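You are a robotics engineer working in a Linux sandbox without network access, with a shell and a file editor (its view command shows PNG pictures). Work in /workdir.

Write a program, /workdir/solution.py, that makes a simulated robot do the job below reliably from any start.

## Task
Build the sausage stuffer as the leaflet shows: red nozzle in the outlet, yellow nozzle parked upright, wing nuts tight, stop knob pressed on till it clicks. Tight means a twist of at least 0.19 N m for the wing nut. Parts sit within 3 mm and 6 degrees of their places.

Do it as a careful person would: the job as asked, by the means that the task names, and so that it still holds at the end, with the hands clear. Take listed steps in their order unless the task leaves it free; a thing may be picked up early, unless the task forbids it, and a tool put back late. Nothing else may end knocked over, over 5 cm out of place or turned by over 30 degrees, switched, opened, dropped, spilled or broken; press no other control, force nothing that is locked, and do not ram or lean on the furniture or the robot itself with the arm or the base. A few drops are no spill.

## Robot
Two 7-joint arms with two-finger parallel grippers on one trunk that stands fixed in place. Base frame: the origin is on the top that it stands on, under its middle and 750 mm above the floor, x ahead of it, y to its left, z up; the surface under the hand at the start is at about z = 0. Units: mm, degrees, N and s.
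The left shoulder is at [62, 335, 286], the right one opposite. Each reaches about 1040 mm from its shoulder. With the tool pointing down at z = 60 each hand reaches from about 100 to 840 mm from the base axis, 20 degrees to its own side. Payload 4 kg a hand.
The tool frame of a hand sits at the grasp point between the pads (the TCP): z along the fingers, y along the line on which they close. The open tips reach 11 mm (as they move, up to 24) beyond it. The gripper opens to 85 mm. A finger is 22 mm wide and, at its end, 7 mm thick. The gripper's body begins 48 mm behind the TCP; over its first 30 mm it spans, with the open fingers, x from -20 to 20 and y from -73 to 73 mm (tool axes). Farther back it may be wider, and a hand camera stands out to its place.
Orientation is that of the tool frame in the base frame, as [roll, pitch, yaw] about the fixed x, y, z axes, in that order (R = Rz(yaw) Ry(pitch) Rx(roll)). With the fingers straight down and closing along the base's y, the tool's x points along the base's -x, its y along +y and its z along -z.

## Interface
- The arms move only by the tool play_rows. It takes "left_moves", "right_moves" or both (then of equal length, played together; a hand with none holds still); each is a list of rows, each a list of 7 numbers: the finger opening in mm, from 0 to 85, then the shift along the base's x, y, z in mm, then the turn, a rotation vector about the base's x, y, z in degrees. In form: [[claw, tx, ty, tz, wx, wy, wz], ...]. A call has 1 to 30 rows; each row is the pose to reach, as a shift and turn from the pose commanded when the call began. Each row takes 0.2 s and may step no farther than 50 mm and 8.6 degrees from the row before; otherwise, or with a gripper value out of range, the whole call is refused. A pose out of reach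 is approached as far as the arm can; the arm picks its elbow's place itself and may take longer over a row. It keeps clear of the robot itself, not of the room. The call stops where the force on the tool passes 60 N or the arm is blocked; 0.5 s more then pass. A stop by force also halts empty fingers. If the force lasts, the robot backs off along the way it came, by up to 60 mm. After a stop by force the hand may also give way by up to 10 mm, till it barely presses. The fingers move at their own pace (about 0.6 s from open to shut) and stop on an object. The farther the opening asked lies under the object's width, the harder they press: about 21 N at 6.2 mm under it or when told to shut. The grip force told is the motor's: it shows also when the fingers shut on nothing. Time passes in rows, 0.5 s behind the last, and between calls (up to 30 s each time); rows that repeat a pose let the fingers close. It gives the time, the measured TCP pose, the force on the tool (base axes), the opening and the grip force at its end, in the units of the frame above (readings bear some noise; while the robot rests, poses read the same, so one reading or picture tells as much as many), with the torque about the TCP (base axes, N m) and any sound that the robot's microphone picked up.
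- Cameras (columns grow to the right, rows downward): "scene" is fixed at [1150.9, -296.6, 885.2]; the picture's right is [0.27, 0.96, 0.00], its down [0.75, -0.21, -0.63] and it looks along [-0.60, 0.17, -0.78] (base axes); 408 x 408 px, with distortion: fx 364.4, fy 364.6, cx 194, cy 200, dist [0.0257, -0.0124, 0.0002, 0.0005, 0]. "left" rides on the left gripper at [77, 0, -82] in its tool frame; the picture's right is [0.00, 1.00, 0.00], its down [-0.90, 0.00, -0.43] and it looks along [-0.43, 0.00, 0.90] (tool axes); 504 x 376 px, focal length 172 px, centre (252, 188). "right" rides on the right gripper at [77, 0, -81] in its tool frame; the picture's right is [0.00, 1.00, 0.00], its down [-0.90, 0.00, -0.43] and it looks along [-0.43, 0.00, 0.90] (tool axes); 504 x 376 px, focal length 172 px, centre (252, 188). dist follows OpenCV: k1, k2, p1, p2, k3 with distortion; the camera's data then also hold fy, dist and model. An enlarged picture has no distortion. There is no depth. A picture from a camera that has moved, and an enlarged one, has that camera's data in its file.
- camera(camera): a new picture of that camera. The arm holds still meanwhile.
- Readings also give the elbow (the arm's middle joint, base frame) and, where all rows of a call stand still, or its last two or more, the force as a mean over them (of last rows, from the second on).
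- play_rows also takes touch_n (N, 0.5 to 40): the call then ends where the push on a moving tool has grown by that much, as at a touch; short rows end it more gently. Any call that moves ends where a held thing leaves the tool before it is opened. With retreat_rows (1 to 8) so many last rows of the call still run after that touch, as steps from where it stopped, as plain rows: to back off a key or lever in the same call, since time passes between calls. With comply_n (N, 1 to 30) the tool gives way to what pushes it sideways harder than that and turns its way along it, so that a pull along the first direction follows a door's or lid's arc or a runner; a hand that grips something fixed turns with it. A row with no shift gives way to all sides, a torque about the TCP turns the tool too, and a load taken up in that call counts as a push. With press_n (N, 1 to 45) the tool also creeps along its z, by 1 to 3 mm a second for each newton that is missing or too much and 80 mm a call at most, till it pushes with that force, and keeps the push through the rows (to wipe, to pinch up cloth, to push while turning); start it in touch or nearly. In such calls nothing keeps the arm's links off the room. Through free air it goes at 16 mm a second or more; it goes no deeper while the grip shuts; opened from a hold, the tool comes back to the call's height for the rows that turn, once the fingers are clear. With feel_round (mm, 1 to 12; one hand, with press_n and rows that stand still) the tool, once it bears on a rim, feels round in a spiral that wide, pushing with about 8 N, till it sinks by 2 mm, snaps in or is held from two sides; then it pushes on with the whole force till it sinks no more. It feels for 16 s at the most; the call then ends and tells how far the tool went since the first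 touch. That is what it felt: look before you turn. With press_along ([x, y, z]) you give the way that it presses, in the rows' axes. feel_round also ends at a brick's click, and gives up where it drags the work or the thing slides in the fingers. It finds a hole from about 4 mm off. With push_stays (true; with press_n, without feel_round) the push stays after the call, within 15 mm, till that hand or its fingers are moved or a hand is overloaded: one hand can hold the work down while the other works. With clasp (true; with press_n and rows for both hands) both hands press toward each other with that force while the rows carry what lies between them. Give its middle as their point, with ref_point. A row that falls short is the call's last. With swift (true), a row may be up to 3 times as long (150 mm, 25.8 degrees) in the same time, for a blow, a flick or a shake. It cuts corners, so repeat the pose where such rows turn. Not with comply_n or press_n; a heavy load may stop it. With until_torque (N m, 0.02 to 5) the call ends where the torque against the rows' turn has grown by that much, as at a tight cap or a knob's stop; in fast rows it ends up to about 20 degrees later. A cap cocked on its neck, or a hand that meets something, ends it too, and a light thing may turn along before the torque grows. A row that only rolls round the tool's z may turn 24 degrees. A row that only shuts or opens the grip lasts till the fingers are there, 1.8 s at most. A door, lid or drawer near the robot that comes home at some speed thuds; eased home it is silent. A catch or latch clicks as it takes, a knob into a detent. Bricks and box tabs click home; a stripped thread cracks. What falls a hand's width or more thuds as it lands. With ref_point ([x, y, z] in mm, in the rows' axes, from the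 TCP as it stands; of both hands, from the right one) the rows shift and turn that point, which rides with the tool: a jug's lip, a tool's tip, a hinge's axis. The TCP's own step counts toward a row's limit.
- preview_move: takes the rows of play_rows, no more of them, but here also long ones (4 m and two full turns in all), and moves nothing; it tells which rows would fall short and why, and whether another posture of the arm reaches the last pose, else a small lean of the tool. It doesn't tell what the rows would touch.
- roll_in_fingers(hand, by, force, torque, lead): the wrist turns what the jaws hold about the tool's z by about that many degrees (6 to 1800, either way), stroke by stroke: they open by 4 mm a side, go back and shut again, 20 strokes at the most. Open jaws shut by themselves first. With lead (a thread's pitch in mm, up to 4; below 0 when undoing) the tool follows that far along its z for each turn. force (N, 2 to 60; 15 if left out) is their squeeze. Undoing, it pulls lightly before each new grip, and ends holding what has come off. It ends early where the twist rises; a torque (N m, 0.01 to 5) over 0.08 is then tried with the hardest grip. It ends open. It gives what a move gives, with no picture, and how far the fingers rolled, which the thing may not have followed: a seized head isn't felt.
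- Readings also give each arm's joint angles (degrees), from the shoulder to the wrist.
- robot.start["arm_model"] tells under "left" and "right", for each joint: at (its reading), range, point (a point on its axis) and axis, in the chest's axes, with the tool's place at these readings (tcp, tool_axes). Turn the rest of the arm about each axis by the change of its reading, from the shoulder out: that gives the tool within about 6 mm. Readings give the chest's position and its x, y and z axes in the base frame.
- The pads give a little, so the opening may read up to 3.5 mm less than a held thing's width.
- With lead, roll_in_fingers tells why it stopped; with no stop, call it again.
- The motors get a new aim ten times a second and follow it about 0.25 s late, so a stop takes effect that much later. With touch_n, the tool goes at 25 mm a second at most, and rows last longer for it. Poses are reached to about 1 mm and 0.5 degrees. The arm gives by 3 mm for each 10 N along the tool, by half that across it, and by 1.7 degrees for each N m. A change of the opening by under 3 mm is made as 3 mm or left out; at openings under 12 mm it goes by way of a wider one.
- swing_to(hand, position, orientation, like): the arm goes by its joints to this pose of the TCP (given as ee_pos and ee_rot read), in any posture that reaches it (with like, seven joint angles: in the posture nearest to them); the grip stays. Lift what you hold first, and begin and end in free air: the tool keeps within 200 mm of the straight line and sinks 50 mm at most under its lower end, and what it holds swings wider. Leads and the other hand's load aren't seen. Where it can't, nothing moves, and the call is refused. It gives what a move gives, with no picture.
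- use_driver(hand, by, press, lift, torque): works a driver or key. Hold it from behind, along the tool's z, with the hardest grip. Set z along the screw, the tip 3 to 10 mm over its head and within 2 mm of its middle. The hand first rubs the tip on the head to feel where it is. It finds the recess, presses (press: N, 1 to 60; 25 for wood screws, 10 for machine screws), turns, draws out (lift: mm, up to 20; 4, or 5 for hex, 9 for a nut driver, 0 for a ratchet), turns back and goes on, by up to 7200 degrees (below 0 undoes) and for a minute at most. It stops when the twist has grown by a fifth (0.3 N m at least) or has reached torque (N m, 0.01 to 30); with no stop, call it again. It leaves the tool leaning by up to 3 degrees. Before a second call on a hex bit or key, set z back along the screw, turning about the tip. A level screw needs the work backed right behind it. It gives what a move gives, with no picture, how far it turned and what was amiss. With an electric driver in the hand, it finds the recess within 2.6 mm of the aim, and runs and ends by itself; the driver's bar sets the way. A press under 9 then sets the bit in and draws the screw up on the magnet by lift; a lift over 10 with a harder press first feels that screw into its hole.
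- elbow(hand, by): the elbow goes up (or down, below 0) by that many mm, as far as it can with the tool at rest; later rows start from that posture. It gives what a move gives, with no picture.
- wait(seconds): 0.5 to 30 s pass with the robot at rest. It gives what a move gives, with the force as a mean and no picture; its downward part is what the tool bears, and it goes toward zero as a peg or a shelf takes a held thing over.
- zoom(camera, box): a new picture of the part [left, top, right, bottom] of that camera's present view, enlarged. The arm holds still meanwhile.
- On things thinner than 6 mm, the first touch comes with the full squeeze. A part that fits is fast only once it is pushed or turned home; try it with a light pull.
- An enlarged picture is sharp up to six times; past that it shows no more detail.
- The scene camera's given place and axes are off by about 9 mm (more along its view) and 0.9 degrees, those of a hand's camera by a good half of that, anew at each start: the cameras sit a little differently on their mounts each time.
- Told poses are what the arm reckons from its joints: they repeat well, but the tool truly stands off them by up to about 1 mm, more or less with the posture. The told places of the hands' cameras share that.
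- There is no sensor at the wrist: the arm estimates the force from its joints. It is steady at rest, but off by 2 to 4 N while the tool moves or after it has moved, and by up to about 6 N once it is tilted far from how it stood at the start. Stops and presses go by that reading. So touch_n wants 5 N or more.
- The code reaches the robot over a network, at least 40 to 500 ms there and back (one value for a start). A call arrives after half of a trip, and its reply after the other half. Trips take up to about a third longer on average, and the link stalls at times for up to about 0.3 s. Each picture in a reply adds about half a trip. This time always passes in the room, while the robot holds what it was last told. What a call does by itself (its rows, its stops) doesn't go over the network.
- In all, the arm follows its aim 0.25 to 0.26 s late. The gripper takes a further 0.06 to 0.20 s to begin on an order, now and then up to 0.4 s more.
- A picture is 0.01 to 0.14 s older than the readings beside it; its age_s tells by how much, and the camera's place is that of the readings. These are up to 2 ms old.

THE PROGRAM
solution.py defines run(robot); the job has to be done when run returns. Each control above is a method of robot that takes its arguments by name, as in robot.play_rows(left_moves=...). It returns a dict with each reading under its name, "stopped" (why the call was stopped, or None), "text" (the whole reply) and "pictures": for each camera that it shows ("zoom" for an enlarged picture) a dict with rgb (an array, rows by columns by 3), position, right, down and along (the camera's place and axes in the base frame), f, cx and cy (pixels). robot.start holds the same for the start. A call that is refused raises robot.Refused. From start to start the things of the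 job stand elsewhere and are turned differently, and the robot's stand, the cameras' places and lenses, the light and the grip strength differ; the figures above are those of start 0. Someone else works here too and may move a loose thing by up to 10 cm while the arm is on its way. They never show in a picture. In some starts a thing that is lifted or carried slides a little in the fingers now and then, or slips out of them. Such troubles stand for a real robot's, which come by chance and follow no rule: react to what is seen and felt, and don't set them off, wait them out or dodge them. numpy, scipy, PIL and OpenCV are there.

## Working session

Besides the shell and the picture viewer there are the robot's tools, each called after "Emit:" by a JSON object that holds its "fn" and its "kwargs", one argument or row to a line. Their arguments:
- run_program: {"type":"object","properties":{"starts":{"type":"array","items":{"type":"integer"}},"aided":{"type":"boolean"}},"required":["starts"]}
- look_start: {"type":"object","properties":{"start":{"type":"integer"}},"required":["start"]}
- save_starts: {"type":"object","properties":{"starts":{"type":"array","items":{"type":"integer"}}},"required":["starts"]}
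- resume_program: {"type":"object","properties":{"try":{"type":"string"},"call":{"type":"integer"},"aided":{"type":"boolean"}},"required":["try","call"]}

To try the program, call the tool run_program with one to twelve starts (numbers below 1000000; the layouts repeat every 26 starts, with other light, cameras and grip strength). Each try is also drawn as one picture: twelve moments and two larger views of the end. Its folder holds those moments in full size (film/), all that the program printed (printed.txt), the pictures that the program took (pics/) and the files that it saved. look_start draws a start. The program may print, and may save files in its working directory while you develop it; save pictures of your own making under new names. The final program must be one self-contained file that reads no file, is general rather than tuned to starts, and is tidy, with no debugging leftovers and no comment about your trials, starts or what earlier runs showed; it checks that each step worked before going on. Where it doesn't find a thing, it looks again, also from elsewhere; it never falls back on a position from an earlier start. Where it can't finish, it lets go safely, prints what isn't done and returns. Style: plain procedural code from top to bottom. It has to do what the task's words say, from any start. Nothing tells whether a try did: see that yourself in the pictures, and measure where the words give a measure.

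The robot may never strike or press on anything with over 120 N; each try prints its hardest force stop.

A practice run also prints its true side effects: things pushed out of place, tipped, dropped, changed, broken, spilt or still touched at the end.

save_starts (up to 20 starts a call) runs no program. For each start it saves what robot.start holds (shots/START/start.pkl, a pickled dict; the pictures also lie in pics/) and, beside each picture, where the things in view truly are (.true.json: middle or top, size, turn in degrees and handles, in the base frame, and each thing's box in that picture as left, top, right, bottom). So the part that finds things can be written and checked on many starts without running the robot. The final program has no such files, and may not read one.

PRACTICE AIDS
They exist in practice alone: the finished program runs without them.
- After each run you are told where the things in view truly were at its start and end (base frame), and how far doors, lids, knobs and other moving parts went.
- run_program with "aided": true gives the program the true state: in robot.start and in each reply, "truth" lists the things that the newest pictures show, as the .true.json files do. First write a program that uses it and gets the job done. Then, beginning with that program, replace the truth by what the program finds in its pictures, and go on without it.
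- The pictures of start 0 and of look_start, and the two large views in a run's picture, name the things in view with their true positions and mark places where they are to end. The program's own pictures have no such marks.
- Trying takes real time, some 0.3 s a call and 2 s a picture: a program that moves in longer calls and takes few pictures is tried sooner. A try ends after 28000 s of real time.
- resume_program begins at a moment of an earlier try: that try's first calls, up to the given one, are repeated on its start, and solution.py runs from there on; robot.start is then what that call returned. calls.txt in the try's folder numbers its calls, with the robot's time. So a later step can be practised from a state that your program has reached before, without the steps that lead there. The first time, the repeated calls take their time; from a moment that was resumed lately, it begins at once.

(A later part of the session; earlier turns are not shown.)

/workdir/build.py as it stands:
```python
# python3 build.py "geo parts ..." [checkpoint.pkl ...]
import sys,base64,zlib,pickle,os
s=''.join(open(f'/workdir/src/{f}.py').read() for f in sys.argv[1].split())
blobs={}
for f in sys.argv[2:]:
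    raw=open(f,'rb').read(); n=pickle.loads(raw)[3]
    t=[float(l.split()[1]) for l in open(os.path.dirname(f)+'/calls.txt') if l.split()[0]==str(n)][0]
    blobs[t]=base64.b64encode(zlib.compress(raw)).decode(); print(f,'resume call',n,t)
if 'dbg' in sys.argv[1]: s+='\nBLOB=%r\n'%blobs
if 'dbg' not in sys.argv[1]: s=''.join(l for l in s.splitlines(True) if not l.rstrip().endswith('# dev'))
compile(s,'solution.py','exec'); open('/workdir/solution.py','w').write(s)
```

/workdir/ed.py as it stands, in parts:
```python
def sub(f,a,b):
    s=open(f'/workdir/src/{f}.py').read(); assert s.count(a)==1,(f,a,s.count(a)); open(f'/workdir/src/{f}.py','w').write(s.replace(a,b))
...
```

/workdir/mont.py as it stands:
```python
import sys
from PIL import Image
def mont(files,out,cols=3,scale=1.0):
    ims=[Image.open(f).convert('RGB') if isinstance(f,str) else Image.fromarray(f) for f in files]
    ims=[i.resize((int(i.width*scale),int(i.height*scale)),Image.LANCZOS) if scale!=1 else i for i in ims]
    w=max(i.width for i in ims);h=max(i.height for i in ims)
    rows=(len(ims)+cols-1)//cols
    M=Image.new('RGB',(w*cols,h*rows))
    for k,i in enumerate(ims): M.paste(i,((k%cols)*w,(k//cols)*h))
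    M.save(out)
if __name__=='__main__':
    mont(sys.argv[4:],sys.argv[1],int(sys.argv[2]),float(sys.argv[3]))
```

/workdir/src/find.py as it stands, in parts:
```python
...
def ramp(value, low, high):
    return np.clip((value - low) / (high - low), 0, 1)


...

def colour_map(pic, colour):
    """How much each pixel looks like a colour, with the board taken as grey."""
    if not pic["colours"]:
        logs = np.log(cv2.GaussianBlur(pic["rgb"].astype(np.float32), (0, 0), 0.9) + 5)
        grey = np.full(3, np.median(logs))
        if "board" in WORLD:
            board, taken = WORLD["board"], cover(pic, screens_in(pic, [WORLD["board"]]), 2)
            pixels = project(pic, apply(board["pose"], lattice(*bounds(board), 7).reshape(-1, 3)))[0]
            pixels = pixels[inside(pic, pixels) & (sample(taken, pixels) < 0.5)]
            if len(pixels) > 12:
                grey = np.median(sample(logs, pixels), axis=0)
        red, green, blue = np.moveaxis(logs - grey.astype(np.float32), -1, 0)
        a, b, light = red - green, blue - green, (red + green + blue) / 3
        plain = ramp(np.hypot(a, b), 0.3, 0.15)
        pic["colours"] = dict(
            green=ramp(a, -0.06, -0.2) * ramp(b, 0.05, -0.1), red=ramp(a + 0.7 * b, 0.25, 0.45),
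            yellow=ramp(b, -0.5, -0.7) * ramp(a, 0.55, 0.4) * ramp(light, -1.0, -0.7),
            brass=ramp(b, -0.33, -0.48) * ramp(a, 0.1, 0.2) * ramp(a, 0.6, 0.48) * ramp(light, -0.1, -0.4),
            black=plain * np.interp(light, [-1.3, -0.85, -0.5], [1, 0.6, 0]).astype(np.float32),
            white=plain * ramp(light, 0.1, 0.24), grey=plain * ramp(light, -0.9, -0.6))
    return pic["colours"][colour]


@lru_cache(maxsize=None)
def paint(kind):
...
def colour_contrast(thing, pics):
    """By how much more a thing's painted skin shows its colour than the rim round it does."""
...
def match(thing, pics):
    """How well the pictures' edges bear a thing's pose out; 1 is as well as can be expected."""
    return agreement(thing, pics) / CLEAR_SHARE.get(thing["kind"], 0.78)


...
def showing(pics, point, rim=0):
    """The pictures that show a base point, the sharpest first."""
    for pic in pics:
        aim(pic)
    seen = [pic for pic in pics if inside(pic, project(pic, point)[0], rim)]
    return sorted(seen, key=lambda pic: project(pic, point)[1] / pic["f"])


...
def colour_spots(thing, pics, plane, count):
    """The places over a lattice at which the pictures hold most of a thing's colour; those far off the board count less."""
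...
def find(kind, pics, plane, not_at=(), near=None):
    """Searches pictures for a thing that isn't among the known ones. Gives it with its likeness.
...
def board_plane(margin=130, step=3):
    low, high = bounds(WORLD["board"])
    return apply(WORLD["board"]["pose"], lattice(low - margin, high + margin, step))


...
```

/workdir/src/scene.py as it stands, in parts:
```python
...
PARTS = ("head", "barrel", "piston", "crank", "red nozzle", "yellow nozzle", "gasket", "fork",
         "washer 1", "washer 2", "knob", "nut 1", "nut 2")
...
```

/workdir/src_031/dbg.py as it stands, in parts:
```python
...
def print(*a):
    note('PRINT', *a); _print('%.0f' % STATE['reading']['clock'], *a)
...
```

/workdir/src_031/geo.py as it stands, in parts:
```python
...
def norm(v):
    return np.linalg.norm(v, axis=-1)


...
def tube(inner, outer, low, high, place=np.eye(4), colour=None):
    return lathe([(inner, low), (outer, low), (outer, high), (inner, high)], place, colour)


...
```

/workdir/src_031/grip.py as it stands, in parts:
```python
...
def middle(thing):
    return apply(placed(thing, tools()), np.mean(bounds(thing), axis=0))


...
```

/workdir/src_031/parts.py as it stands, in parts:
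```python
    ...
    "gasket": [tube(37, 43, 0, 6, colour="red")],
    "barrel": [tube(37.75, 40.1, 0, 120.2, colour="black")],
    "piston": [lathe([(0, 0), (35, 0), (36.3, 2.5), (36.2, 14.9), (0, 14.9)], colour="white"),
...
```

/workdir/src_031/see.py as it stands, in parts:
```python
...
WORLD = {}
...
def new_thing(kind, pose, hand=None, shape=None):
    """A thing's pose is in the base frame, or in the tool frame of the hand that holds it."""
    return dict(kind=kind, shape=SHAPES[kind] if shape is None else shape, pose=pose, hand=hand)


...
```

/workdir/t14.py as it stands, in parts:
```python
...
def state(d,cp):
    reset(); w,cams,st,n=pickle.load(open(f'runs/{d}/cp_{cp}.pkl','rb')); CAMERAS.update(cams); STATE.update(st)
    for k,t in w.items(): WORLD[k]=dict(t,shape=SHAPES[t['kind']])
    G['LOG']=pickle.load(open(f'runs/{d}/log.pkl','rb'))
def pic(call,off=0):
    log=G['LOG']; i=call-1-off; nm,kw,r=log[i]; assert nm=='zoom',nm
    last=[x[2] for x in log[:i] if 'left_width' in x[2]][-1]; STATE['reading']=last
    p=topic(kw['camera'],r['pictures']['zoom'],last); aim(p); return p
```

```bash
cd /workdir && sed -n 330,600p src/job.py; cat src/dbg.py; cat t19.py; cat t14.py
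```

```text
    if thing["kind"] in ROUND + ("nut",):
        seat = spun_like(seat, thing["pose"][:3, 0])
    off, points = inv(seat) @ thing["pose"], [np.zeros(3), np.mean(bounds(thing), axis=0)]
    return norm(apply(off, points) - points).min(), norm(rotvec(off))


def needs_push(name):
    """Whether a part is in line with its seat and short of it, or, if it is the knob, has not clicked yet."""
    thing = WORLD[name]
    if name not in PUSHED_AT or "seat" not in thing or thing.get("tamps", 0) > 2:
        return False
    gap, tilt = misplacement(name)
    if gap > 18 or tilt > 8 or gap - depth_of(name) > 3:
        return False
    return not thing.get("clicked") if name == "knob" else depth_of(name) > (1.5 if name == "crank" and "tamps" not in thing else 2.4)


def fit_on_way(name, pics):
    """Fits a part that should be at its seat, or on the way there, to pictures. Gives the match."""
    thing, way, seat = WORLD[name], way_of(name), seat_of(name)
    options, last = [], thing["pose"]
    starts = [(0.04, spun_like(seat, last[:3, 0]) if thing["kind"] in ROUND + ("nut",) else seat, 3, 3), (0.0, last, 16, 3)]
    if name == "crank":
        starts += [(0.0, seat @ turn(z=angle), 10, 20) for angle in (-80, -40, 0, 40, 80)]
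    for bonus, thing["pose"], reach, swing in starts:
        if not options or best_fit(thing, pics, options) < 0.9:
            narrow_down(thing, pics, reach, (way,), None, way, swing if name == "crank" else 0)
            fit([([thing], [1.2, 1.2, 1.2, 1.5, 1.5, 1.5])], pics, (1.2, 0.7, 0.4, 0.25))
            options.append((bonus, thing["pose"]))
    return best_fit(thing, pics, options)


def inspect(name, hand):
    """Looks, if need be from several sides, where a part has come to sit, and marks it as done if that is its place."""
    thing, pics = WORLD[name], []
    for looks in range(3):
        point = apply(seat_of(name), np.mean(bounds(thing), axis=0))
        if looks:
            hand, T = best_view(point, pics)
            arrive(hand, T)
        pics.append(look(hand, point, size(thing) + 14))
        sure = fit_on_way(name, pics[-1:] if looks < 2 else pics[1:])
        thing["seat"] = inv(WORLD["bed"]["pose"]) @ thing["pose"]
        gap, tilt = misplacement(name)
        note('inspect', name, sure, 'gap', gap, 'tilt', tilt, inbed(thing['pose'])); shot(pics[-1], [thing], 'inspect')  # dev
        thing["done"] = sure > 0.6 and gap < 2.9 and tilt < 5
        if thing["done"] or (sure > 0.8 and (looks or needs_push(name))):
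            break
    if sure < 0.45:
        forget(name)
        raise Trouble("it does not show where it was put")
    if not thing["done"] and not needs_push(name):
        raise Trouble(f"it sits {gap:.1f} mm and {tilt:.0f} degrees off its place")


# ---------------------------------------------------------------- the wing nuts

def see_nut(name, hand):
    """Looks how high a nut is on its rod and where its wings point."""
    nut = WORLD[name]
    nut["seat"] = inv(WORLD["bed"]["pose"]) @ nut["pose"]
    for reach, swing in ((3, 40), (4, 90), (10, 90)):
        if swing == 90:
            nut["seat"][:2, 3] = STEPS[name]["seat"][:2, 3]
            arrive(hand, aimed(hand))
        pics = [look(hand, middle(nut), 25 + reach)]
        narrow_down(nut, pics, reach, (Z, tool(hand)[:3, 1]), None, Z, swing)
        fit([([nut], [0.6, 0.6, 1, 0.3, 0.3, 3])], pics, (0.8, 0.4, 0.25, 0.15))
        sure = match(nut, pics)
        note('nut', name, inbed(nut['pose']), sure)  # dev
        if sure < 0.8: shot(pics[0], [nut], 'nut')  # dev
        if sure > 0.75 and norm((nut["pose"] - seat_of(name))[:2, 3]) < 1.8:
            break
    nut["pose"] = shift(*nut["pose"][:3, 3]) @ turn(z=heading(nut["pose"][:3, 0]))
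    nut["seat"] = inv(WORLD["bed"]["pose"]) @ nut["pose"]
    if sure < 0.5 and colour_contrast(nut, pics) < 0.15:
        forget(name)
        raise Trouble("it does not show on its rod")


def nut_grip(name, hand):
    """The tool pose that takes a nut between its wings with the wrist wound back, and the turn that is then at hand."""
    T = WORLD[name]["pose"]
    outward = heading(T[:3, 3] - SHOULDERS[hand])
    wound = (heading(T[:3, 1]) - outward + 50) % 180 - 50
    return shift(*T[:3, 3] + Z * (4 + tip_reach(18))) @ pointing_down(outward + wound), min(wound + 100, 180)


def wind_back(name, hand):
    """Brings the open fingers over a nut, wound back for the next stroke, and looks at it from there."""
    grip = nut_grip(name, hand)[0]
    outward = heading(grip[:3, 3] - SHOULDERS[hand])
    above = shift(z=max(grip[2, 3] + 16 - aimed(hand)[2, 3], 0)) @ aimed(hand)
    back = wrap(heading(above[:3, 0]) - outward) - wrap(heading(grip[:3, 0]) - outward)
    play(hand, [aimed(hand), above] + rolled(above, back) + [shift(z=16) @ grip] * 2, 46)
    STATE["aimed"][hand] = tool(hand)
    see_nut(name, hand)


def reach_nut(name):
    """Brings a hand over a nut on its rod, unless it is there. Gives that hand."""
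    active = STATE["active"]
    hand = min(HANDS, key=lambda hand: max(strain(hand, nut_grip(name, hand)[0]), 0.9) + 0.01 * (hand != active))
    if norm((tool(hand) - shift(z=16) @ nut_grip(name, hand)[0])[:3, 3]) > 8:
        STATE["opening"][hand] = 46
        travel(hand, shift(z=30) @ nut_grip(name, hand)[0])
        wind_back(name, hand)
    if norm(rotvec(tool(hand) @ inv(nut_grip(name, hand)[0]))) > 45:
        wind_back(name, hand)
    return hand


def stroke(name, step):
    """Takes a nut and turns it, by step degrees a row. Gives its advance and whether its twist held the hand up."""
    nut, hand = WORLD[name], reach_nut(name)
    grip, angle = nut_grip(name, hand)
    rows = spaced(straight(aimed(hand), shift(z=14) @ grip), 10) + [shift(z=5) @ grip, grip, grip, grip]
    if not play(hand, rows, [46] * (len(rows) - 1) + [0]) or not 15 < width(hand) < 20.5:
        raise Trouble(f"the fingers did not get round it; they stand at {width(hand):.0f} mm")
    start, before = tool(hand), heading(nut["pose"][:3, 0])
    pressed = dict(press_n=4) if depth_of(name) > 6 else {}
    held_up = not play(hand, rolled(grip, angle, step), until_torque=0.6, **pressed)
    note('rolled', 'F', force(hand), 'moved', (tool(hand) - start)[:3, 3], 'T', STATE['reading'][hand + '_torque'])  # dev
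    turned = -heading((tool(hand) @ inv(start))[:3, 0]) % 360
    turned = max(turned - 360 * (turned > 300) - 20 * held_up, 0)
    nut["pose"] = shift(z=-turned / 360 * PITCH) @ nut["pose"] @ turn(z=-turned)
    wind_back(name, hand)
    advance = turned + wrap(2 * (before - turned - heading(nut["pose"][:3, 0]))) / 2
    note('stroke', name, 'turned', turned, 'advance', advance, held_up, 'depth', depth_of(name))  # dev
    return advance, held_up


def run_down(name):
    """Screws a nut down its rod till it is near its washer."""
    depths = [depth_of(name)]
    while depths[-1] > 0.3:
        held_up = stroke(name, 22 if depths[-1] > 1.5 else 10)[1]
        depths.append(depth_of(name))
        if held_up and depths[-1] < 2.4:
            break
        if len(depths) > 5 and depths[-6] - depths[-1] < 1:
            raise Trouble(f"it turns no further down its rod, {depths[-1]:.1f} mm over its place")
    WORLD[name]["done"] = True


def tighten():
    """Tightens the nuts in turn, till each holds the hand up at once."""
    for name in NUTS:
        mount(name)
    firm = 0
    for name in NUTS[::-1] * 8:
        advance, held_up = stroke(name, 6)
        firm = firm + 1 if held_up and advance < 45 and depth_of(name) < 2.4 else 0
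        if firm == 2:
            return True
    raise Trouble("the wing nuts do not get tight")


# ---------------------------------------------------------------- the job

def recover():
    """Takes stock after a mishap, and draws an empty hand back from whatever it is at."""
    ask("wait", seconds=0.5)
    for hand in HANDS:
        STATE["aimed"][hand] = tool(hand)
        thing = load(hand)
        if thing and width(hand) < EMPTY:
            forget(next(name for name in WORLD if WORLD[name] is thing))
        if hand == STATE["active"] and not load(hand):
            if STATE["opening"][hand] == 0:
                set_fingers(hand, width(hand) + 14)
            if clearances(hand, [tool(hand)], width(hand)).min() < 12:
                glide(hand, aimed(hand) @ shift(z=-40), 16)


def keep_at(what, action, tries):
    """Repeats an action till it tells that it is through; after a mishap it goes on from how things then stand."""
    for _ in range(tries):
        try:
            while not action():
                pass
            return
        except Trouble as trouble:
            print(f"{what}: {trouble}")
            recover()
    raise Trouble(f"gave up on the {what}")


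def advance(name):
    """Does what is next for a part. Tells whether it is in its place."""
    thing = WORLD.get(name)
    STATE["moves"] += 1
    if STATE["moves"] > 12:
        STATE["moves"] = 0
        raise Trouble("there is no headway with it")
    held, doubtful = (next((key for key in WORLD if WORLD[key].get(mark)), None) for mark in ("hand", "doubtful"))
    if held == name and thing["misfits"] < 3:
        put_on(name)
    elif held:
        set_down(held, rest_goals(WORLD[held], RESTS[kind_of(held)][:3]))
    elif doubtful:
        look_closer(doubtful)
    elif not thing or STATE["last seen"]:
        search(next(iter(STATE["last seen"]), name))
    elif needs_push(name):
        thing["clicked"] = tamp(name, 22 + 3 * thing.get("tamps", 0) if name == "knob" else 9)
    elif thing.get("done"):
        return True
    elif name in NUTS and "seat" in thing:
        run_down(name)
    else:
        pick_up(name)
    return False


def mount(name):
    STATE.update(moves=0, slack=0.0)
    keep_at(name, lambda: advance(name), 8)


def clear_hands():
    """Sets down what is still held and parks both hands."""
    for name in [name for name in WORLD if WORLD[name]["hand"]]:
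        set_down(name, rest_goals(WORLD[name], RESTS[kind_of(name)]))
    if STATE["active"]:
        park(STATE["active"])
    return True


def run(robot):
    to_do = list(STEPS)
    to_do.insert(to_do.index("knob"), "tightening")
    try:
        wake(robot)
        keep_at("survey", lambda: explore() or True, 3)
        while to_do:
            if to_do[0] == "tightening":
                keep_at("tightening", tighten, 3)
            else:
                mount(to_do[0])
            to_do.pop(0)
    except Trouble as trouble:
        print(f"Stopped: {trouble}. Not done: {', '.join(to_do)}.")
    try:
        keep_at("last move", clear_hands, 3)
    except Trouble as trouble:
        print(f"The hands are not clear: {trouble}.")


# ---- development only
import pickle, base64, time, traceback, zlib
LOG = []; DBG = dict(calls=0, n=0, t=time.process_time())
np.set_printoptions(precision=2, suppress=True, linewidth=200)
_ask = ask
def ask(name, **kw):
    DBG['calls'] += 1
    r = _ask(name, **kw)
    LOG.append((name, kw, {k: v for k, v in r.items() if k != 'truth'}))
    if 'truth' in r and r['truth']: DBG['truth'] = r['truth']
    extra = [l for l in r['text'].split('\n') if not any(l.startswith(p) for p in ('clock', 'left_', 'right_', 'chest', 'left joints', 'right joints', 'truth'))]
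    if name not in ('zoom', 'camera') and extra: note(name, ' | '.join(extra)[:400])
    return r
def note(*a):
    line = '[%d %.0fs] ' % (DBG['calls'], STATE['reading']['clock']) + ' '.join(('%.2f' % x) if isinstance(x, float) else str(x) for x in a)
    open('notes.txt', 'a').write(line + '\n')
def p6(T): return np.r_[T[:3, 3], rotvec(T)]
def inbed(T): return p6(inv(WORLD['bed']['pose'])@T)
def shot(pic, things, label=''):
    aim(pic)
    im = np.clip(pic['rgb'] * (110 / max(np.median(pic['rgb']), 55)), 0, 255).astype(np.uint8).copy()
    for t in things:
        for p in visible_edges(pic, t['shape'], placed(t, pic['tools']), [] if t['kind'] == 'pads' else screens_in(pic, [t]))[1]:
            cv2.circle(im, tuple((p * 16).astype(int)), 11, (255, 0, 255), -1, cv2.LINE_AA, 4)
    cv2.putText(im, '%d %s' % (DBG['calls'], label), (4, 14), 0, 0.5, (255, 255, 0), 1, cv2.LINE_AA)
    cv2.imwrite('o_%04d_%d.jpg' % (DBG['calls'], DBG['n'] % 10), im[..., ::-1], [1, 88]); DBG['n'] += 1
def checkpoint(label):
    w = {n: {k: v for k, v in t.items() if k != 'shape'} for n, t in WORLD.items()}
    pickle.dump((w, CAMERAS, {k: v for k, v in STATE.items() if k not in ('robot', 'reading')}, DBG['calls']), open('cp_%s.pkl' % label.replace(' ', '_'), 'wb'))
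    note('checkpoint', label, 'cpu %.0f' % (time.process_time() - DBG['t']))
def restore(robot, blobs):
    if 'left_ee_pos' not in robot.start: first = robot.wait(seconds=0.5)
    else: first = robot.start
    blob = blobs[min(blobs, key=lambda t: abs(t - first['clock']))]
    w, cams, st, calls = pickle.loads(zlib.decompress(base64.b64decode(blob)))
    for n, t in w.items(): WORLD[n] = dict(t, shape=SHAPES[t['kind']])
    CAMERAS.update(cams); STATE.update(st); STATE['robot'] = robot; STATE['reading'] = first; DBG['calls'] = calls + (first is not robot.start)
def dump(): pickle.dump(LOG, open('log.pkl', 'wb'))
_mount = mount
def mount(name):
    if not WORLD.get(name, {}).get('done'): checkpoint(name)
    _mount(name)
_tighten = tighten
def tighten():
    if 'seat' in WORLD.get('knob', {}): return True
    checkpoint('tighten'); return _tighten()
_survey = survey
def survey(hand, stops, twist=0):
    if twist: raise RuntimeError('dev: long search')
    return _survey(hand, stops, twist)
_print = print
def print(*a):
    note('PRINT', *a); _print('%.0f' % STATE['reading']['clock'], *a)
_run = run
def run(robot):
    try:
        if BLOB:
            restore(robot, BLOB); globals().update(wake=lambda robot: None, explore=lambda: None)
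        _run(robot)
    except Exception: note(traceback.format_exc()); _print(traceback.format_exc()[-600:])
    note('end cpu %.0f' % (time.process_time() - DBG['t'])); _print('end %.0f' % STATE['reading']['clock']); dump()
# offline regression of find_parts on logged surveys:  python3 t19.py run_dir...
from t14 import *
from tr import truth
def survey_pics(log):
    end=next(i for i,l in enumerate(log) if i>30 and l[0]=='play_rows' and 'touch_n' in l[1]); out=[]
    for i in range(1,end-2):
        if log[i-1][0]!='zoom' and all(log[i+k][0]=='zoom' for k in range(3)): out+=[pic(i+1),pic(i+2)]
    return out[:10]
for d in sys.argv[1:]:
    try: state(d,'gasket')
    except FileNotFoundError: continue
    P=survey_pics(G['LOG']); [WORLD.pop(n,None) for n in PARTS]; S={}
    G['note']=lambda w,n,s,p: S.update({n:s}); t=time.time(); find_parts(P)
    TR=truth(int(d.split('start')[1])%26); bad=[]
    for n in PARTS:
        if n not in WORLD: bad.append('%s MISSING %.2f'%(n,S[n])); continue
        th=WORLD[n]; c=[np.array(x['centre']) for x in TR if KIND[x['name']]==th['kind']]
        if not c: continue
        e=min(norm((middle(th)-x)[:2]) for x in c)
        if e>9 or th['doubtful']: bad.append('%s %.2f err %.0f%s'%(n,S[n],e,' doubt' if th['doubtful'] else ''))
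    print(d,len(P),'%.0fs'%(time.time()-t),' '.join('%s%.2f'%(n[:2],S[n]) for n in PARTS if S[n]<0.9),'|',', '.join(bad),flush=True)
# replay helpers: state at a checkpoint, picture of a call
import os; os.environ['SRC']='geo parts see find arm grip scene job'
from off import *
import off; G=vars(off)
G['note']=lambda *a:None; G['shot']=lambda *a:None; G['inbed']=inbed=lambda T: p6(inv(WORLD['bed']['pose'])@T)
def state(d,cp):
    reset(); w,cams,st,n=pickle.load(open(f'runs/{d}/cp_{cp}.pkl','rb')); CAMERAS.update(cams); STATE.update(st)
    for k,t in w.items(): WORLD[k]=dict(t,shape=SHAPES[t['kind']])
    G['LOG']=pickle.load(open(f'runs/{d}/log.pkl','rb'))
def pic(call,off=0):
    log=G['LOG']; i=call-1-off; nm,kw,r=log[i]; assert nm=='zoom',nm
    last=[x[2] for x in log[:i] if 'left_width' in x[2]][-1]; STATE['reading']=last
    p=topic(kw['camera'],r['pictures']['zoom'],last); aim(p); return p
```

```bash
cd /workdir && cat /tmp/r2.txt | tail -12; pkill -f t19.py; ls runs | tail -40; cat off.py | head -60; cat tr.py
```

```text
023_start164 10 49s ba0.62 cr0.89 | barrel 0.62 err 0 doubt
023_start168 10 233s cr0.86 kn0.77 nu0.79 nu0.65 | knob 0.77 err 1 doubt, nut 1 0.79 err 1 doubt, nut 2 0.65 err 4 doubt
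023_start169 10 42s  | nut 2 0.93 err 1 doubt
023_start172 10 36s cr0.89 | nut 2 0.95 err 0 doubt
023_start175 10 35s ba0.81 cr0.90 | 
019_start117
019_start118
019_start124
020_start113
021_start113
022_start130
022_start131
022_start133
022_start134
022_start135
022_start136
022_start137
022_start138
022_start139
022_start140
022_start141
022_start142
023_start156
023_start158
023_start164
023_start168
023_start169
023_start172
023_start175
023_start178
024_start172
025_start158
026_start156
027_start156
028_start172
029_start172
030_start158
031_start183
031_start185
031_start188
031_start192
031_start193
031_start196
031_start197
031_start199
# offline helpers: load the library and a logged run
import pickle,sys,time,os,json,glob
for f in os.environ.get('SRC','geo parts see').split():
    exec(compile(open(f'/workdir/src/{f}.py').read(),f'src/{f}.py','exec'))
from mont import mont
np.set_printoptions(precision=2,suppress=True,linewidth=170)
def toolof(r,h):
    T=shift(*r[h+'_ee_pos']); T[:3,:3]=Rotation.from_euler('xyz',r[h+'_ee_rot'],degrees=True).as_matrix(); return T
def topic(cam,p,r):
    T=shift(*p['position']); U,_,Vt=np.linalg.svd(np.column_stack([p['right'],p['down'],p['along']])); T[:3,:3]=U@Vt
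    return dict(camera=cam,rgb=p['rgb'],told=T,pose=T,f=p['f'],centre=np.array([p['cx']-.5,p['cy']-.5]),blurred={},edges={},colours={},
      tools={h:toolof(r,h) for h in HANDS},widths={h:r[h+'_width'] for h in HANDS})
def loadlog(d):
    log=pickle.load(open(glob.glob(f'/workdir/runs/{d}/log.pkl')[0],'rb')); last=None; P=[]
    for n,kw,r in log:
        if 'left_width' in r: last=r
        if n=='zoom': P.append(topic(kw['camera'],r['pictures']['zoom'],last))
    return log,P
def reset():
    WORLD.clear()
    for c in HANDS+('scene',): CAMERAS[c]=dict(shape=[],pose=np.eye(4))
def overlay(pic,things,scale=1,gain=1.4):
    aim(pic)
    im=cv2.resize(np.clip(pic['rgb']*float(gain),0,255).astype(np.uint8),None,fx=scale,fy=scale,interpolation=cv2.INTER_CUBIC)
    for t in things:
        px=visible_edges(pic,t['shape'],placed(t,pic['tools']),[] if t['kind']=='pads' else screens_in(pic,[t]))[1]
        for p in px: cv2.circle(im,tuple(((p+.5)*scale*16-8).astype(int)),12,(255,0,255),-1,cv2.LINE_AA,4)
    return im
def p6(T): return np.r_[T[:3,3],rotvec(T)]
KIND={'barrel gasket':'gasket','stuffer barrel':'barrel','stuffer piston':'piston','gear head':'head','thick washer':'washer','stuffer crank':'crank','wide nozzle':'red nozzle','thin nozzle':'yellow nozzle','nozzle fork':'fork','wing nut':'nut','stop knob':'knob','stuffer bed':'bed','sausage stuffer leaflet':'leaflet','stuffer board':'board'}
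def mid(kind):
    c=corners(SHAPES[kind],np.eye(4)); return (c.min(0)+c.max(0))/2
def truepose(t):
    k=KIND[t['name']]; R=turn(z=t['yaw'])
    if k=='red nozzle': R=turn(z=135)@turn(y=90)
    if k=='crank': R=turn(z=135)@turn(y=-90)@turn(z=90)
    return shift(*t['centre'])@R@shift(*-mid(k))
import json,numpy as np,pickle
def truth(s):
    T={}
    for c in ['scene','left','right']:
        for t in json.load(open(f'shots/{s}/pics/000_{c}.true.json'))['things']:
            T[(t['name'],tuple(t['centre']))]=t
    return list(T.values())
```

```bash
cd /workdir && grep -n "black=" src_031/find.py src_023/find.py; cat > t20.py <<'EOF'
from t14 import *
def survey_pics(log):
    end=next(i for i,l in enumerate(log) if i>30 and l[0]=='play_rows' and 'touch_n' in l[1]); out=[]
    for i in range(1,end-2):
        if log[i-1][0]!='zoom' and all(log[i+k][0]=='zoom' for k in range(3)): out+=[pic(i+1),pic(i+2)]
    return out[:10]
for d in sorted(os.listdir('runs')):
    if d[:3] not in ('022','023','031'): continue
    try: state(d,'gasket')
    except FileNotFoundError: continue
    P=survey_pics(G['LOG']); s=d
    for n in ('barrel','washer 1','washer 2','knob'):
        if n not in WORLD: s+=' | none'; continue
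        th=WORLD[n]; V=showing(P,middle(th),-30)[:3]
        s+=' | %s m%.2f c%.2f'%(n[:2],match(th,V),colour_contrast(th,V))
    print(s,flush=True)
EOF
OMP_NUM_THREADS=1 timeout 500 python3 t20.py
```

```text
src_031/find.py:72:            black=plain * ramp(light, -0.5, -0.85), white=plain * ramp(light, 0.1, 0.24), grey=plain * ramp(light, -0.9, -0.6))
src_023/find.py:72:            black=plain * ramp(light, -0.5, -0.85), white=plain * ramp(light, 0.1, 0.24), grey=plain * ramp(light, -0.9, -0.6))
022_start134 | ba m1.03 c0.28 | wa m1.03 c0.44 | wa m1.00 c0.38 | kn m1.01 c0.63
022_start135 | ba m1.03 c0.19 | wa m1.07 c0.50 | wa m1.09 c0.50 | kn m0.97 c0.64
022_start137 | ba m1.04 c0.38 | wa m1.12 c0.41 | wa m1.17 c0.46 | kn m1.01 c0.59
022_start139 | ba m0.89 c0.18 | wa m0.95 c0.48 | wa m0.96 c0.50 | kn m1.07 c0.52
023_start156 | ba m0.99 c0.33 | wa m1.08 c0.46 | wa m1.06 c0.43 | kn m0.94 c0.58
023_start158 | ba m1.04 c0.19 | wa m1.09 c0.58 | wa m1.05 c0.47 | kn m0.78 c0.42
023_start164 | ba m0.91 c0.19 | wa m0.99 c0.51 | wa m0.91 c0.50 | kn m0.97 c0.59
023_start168 | ba m1.00 c0.34 | wa m0.95 c0.56 | wa m1.08 c0.48 | kn m0.77 c0.57
023_start169 | ba m1.02 c0.39 | wa m1.11 c0.43 | wa m1.10 c0.40 | kn m0.92 c0.52
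023_start172 | ba m1.01 c0.34 | wa m1.07 c0.45 | wa m1.06 c0.43 | kn m1.11 c0.48
023_start175 | ba m1.04 c0.25 | wa m1.09 c0.50 | wa m1.12 c0.53 | kn m0.92 c0.48
023_start178 | ba m0.97 c0.31 | wa m1.11 c0.43 | wa m1.06 c0.43 | kn m0.95 c0.56
031_start183 | ba m0.97 c0.23 | wa m1.07 c0.47 | wa m1.13 c0.44 | kn m1.03 c0.31
031_start185 | ba m1.06 c0.19 | wa m1.09 c0.48 | wa m1.18 c0.45 | kn m1.11 c0.51
031_start188 | ba m0.90 c0.34 | wa m1.06 c0.46 | wa m1.05 c0.45 | kn m0.99 c0.56
031_start192 | ba m1.02 c0.35 | wa m0.95 c0.46 | wa m0.91 c0.42 | kn m0.97 c0.52
031_start193 | ba m0.95 c0.26 | wa m1.09 c0.41 | wa m1.08 c0.40 | kn m1.07 c0.31
031_start196 | ba m0.96 c0.25 | wa m1.05 c0.41 | wa m1.05 c0.43 | kn m1.02 c0.46
031_start197 | ba m0.96 c0.20 | wa m1.05 c0.51 | wa m1.09 c0.43 | kn m0.97 c0.50
031_start199 | ba m0.96 c0.20 | wa m1.11 c0.46 | wa m0.61 c0.71 | kn m0.71 c0.31
```

```bash
cd /workdir && cat > t21.py <<'EOF'
from t14 import *
def survey_pics(log):
    end=next(i for i,l in enumerate(log) if i>30 and l[0]=='play_rows' and 'touch_n' in l[1]); out=[]
    for i in range(1,end-2):
        if log[i-1][0]!='zoom' and all(log[i+k][0]=='zoom' for k in range(3)): out+=[pic(i+1),pic(i+2)]
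    return out[:10]
src=open('src/find.py').read()
a=src.index('def colour_map'); b=src.index('@lru_cache',a)
for d in sorted(os.listdir('runs')):
    if d[:3] not in ('022','023','031'): continue
    try: state(d,'gasket')
    except FileNotFoundError: continue
    P=survey_pics(G['LOG']); s=d
    th=WORLD['barrel']; V=showing(P,middle(th),-30)[:3]
    for lo,hi in ((-0.5,-0.85),(-0.35,-0.7),(-0.25,-0.55),(-0.15,-0.45)):
        exec(src[a:b].replace("np.interp(light, [-1.3, -0.85, -0.5], [1, 0.6, 0]).astype(np.float32)","ramp(light,%f,%f)"%(lo,hi)),G)
        for p in V: p['colours']={}
        s+='  %.2f'%G['colour_contrast'](th,V)
    print(s,flush=True)
EOF
OMP_NUM_THREADS=1 timeout 500 python3 t21.py
```

```text
022_start134  0.32  0.32  0.35  0.40
022_start135  0.22  0.28  0.39  0.48
022_start137  0.46  0.51  0.52  0.48
022_start139  0.20  0.24  0.30  0.35
023_start156  0.35  0.34  0.35  0.39
023_start158  0.21  0.25  0.31  0.35
023_start164  0.24  0.26  0.27  0.29
023_start168  0.41  0.45  0.45  0.42
023_start169  0.47  0.49  0.49  0.47
023_start172  0.41  0.45  0.45  0.44
023_start175  0.30  0.29  0.30  0.31
023_start178  0.34  0.39  0.43  0.45
031_start183  0.27  0.32  0.37  0.39
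031_start185  0.26  0.30  0.31  0.31
031_start188  0.38  0.40  0.42  0.43
031_start192  0.40  0.41  0.41  0.42
031_start193  0.29  0.33  0.38  0.43
031_start196  0.27  0.29  0.34  0.38
031_start197  0.26  0.30  0.35  0.37
031_start199  0.25  0.28  0.31  0.36
```

```bash
cd /workdir && cat > /tmp/e.py <<'EOF'
from ed import *
sub('find','''            white=plain * ramp(light, 0.1, 0.24), grey=plain * ramp(light, -0.9, -0.6))''','''            steel=plain * ramp(light, -0.25, -0.55), white=plain * ramp(light, 0.1, 0.24),
            grey=plain * ramp(light, -0.9, -0.6))''')
sub('parts','''tube(37.75, 40.1, 0, 120.2, colour="black")''','''tube(37.75, 40.1, 0, 120.2, colour="steel")''')
EOF
cat ed.py; python3 - < /tmp/e.py; cat > t22.py <<'EOF'
from t14 import *
def survey_pics(log):
    end=next(i for i,l in enumerate(log) if i>30 and l[0]=='play_rows' and 'touch_n' in l[1]); out=[]
    for i in range(1,end-2):
        if log[i-1][0]!='zoom' and all(log[i+k][0]=='zoom' for k in range(3)): out+=[pic(i+1),pic(i+2)]
    return out[:10]
for d in sorted(os.listdir('runs')):
    if d[:3] not in ('022','023','031'): continue
    try: state(d,'gasket')
    except FileNotFoundError: continue
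    P=survey_pics(G['LOG']); old=WORLD['barrel']; [WORLD.pop(n,None) for n in PARTS[1:]]
    t=time.time(); th,s=find('barrel',P,board_plane())
    sp=colour_spots(new_thing('barrel',np.eye(4)),P,board_plane(),14)
    print(d,'%.2f err %.1f %.0fs rank'%(s,norm(middle(th)-middle(old)),time.time()-t),[i for i,x in enumerate(sp) if norm((x-middle(old))[:2])<25],flush=True)
EOF
(OMP_NUM_THREADS=1 timeout 500 python3 t22.py > /tmp/r22.txt 2>&1 &) ; OMP_NUM_THREADS=1 timeout 500 python3 t19.py 031_start199 031_start183 031_start196; cat /tmp/r22.txt
```

```text
def sub(f,a,b):
    s=open(f'/workdir/src/{f}.py').read(); assert s.count(a)==1,(f,a,s.count(a)); open(f'/workdir/src/{f}.py','w').write(s.replace(a,b))
def between(f,a,b,new):
    s=open(f'/workdir/src/{f}.py').read(); assert s.count(a)==1,(f,a,s.count(a)); i=s.index(a); j=s.index(b,i); open(f'/workdir/src/{f}.py','w').write(s[:i]+new+s[j:])
031_start199 10 44s ba0.86 | 
031_start183 10 23s  | 
031_start196 10 23s  | 
022_start134 1.02 err 0.5 2s rank []
022_start135 0.93 err 0.0 8s rank [0]
022_start137 1.04 err 0.0 1s rank [0]
022_start139 0.79 err 0.2 24s rank []
023_start156 0.97 err 0.0 1s rank []
023_start158 0.96 err 0.0 1s rank [0]
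023_start164 0.77 err 0.0 24s rank [0]
023_start168 0.96 err 0.2 1s rank [0]
023_start169 1.02 err 0.0 1s rank [0]
023_start172 1.00 err 0.4 1s rank [0]
023_start175 0.93 err 0.0 1s rank [0]
023_start178 0.97 err 0.0 1s rank [0]
031_start183 0.97 err 0.0 1s rank []
031_start185 0.92 err 0.4 1s rank [0]
031_start188 0.90 err 0.1 1s rank []
031_start192 0.94 err 0.1 1s rank []
031_start193 0.94 err 0.0 1s rank []
031_start196 0.93 err 0.1 2s rank []
031_start197 0.96 err 0.1 1s rank []
```

```bash
cd /workdir && pkill -f t22.py; python3 build.py "geo parts see find arm grip scene job dbg" && rm -rf src_032 && cp -r src src_032 && cat dry.sh && timeout 500 ./dry.sh 1 18 2>&1 | tail -30
```

```text
#!/bin/bash
export OMP_NUM_THREADS=1 OPENBLAS_NUM_THREADS=1; cd /workdir
a=("$@"); [ $# = 0 ] && a=($(seq 0 25)); n=$(( (${#a[@]}+1)/2 ))
python3 sim.py "${a[@]:0:n}" > /tmp/d1.txt 2>&1 & python3 sim.py "${a[@]:n}" > /tmp/d2.txt 2>&1; wait
cat /tmp/d1.txt /tmp/d2.txt | uniq | cut -c1-230
1 clock 693 calls 212 cpu 27 gaR:3.9/0 baR:1.4/0 piR:0.3/0 heR:1.0/0 waR:2.6/0 waR:2.5/0 nuR:2.6/0 nuR:3.9/0 knR:1.8/0 crR:8.1/0 reR:1.6/14 foR:2.2/14 yeL:1.5/0
18 clock 685 calls 208 cpu 26 gaR:3.7/0 baR:1.4/0 piR:1.7/14 heR:0.9/0 waR:2.6/0 waR:2.5/0 nuR:2.6/0 nuR:2.6/0 knL:1.5/0 crL:8.1/14 reR:1.9/14 foR:2.3/14 yeR:1.0/0
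```

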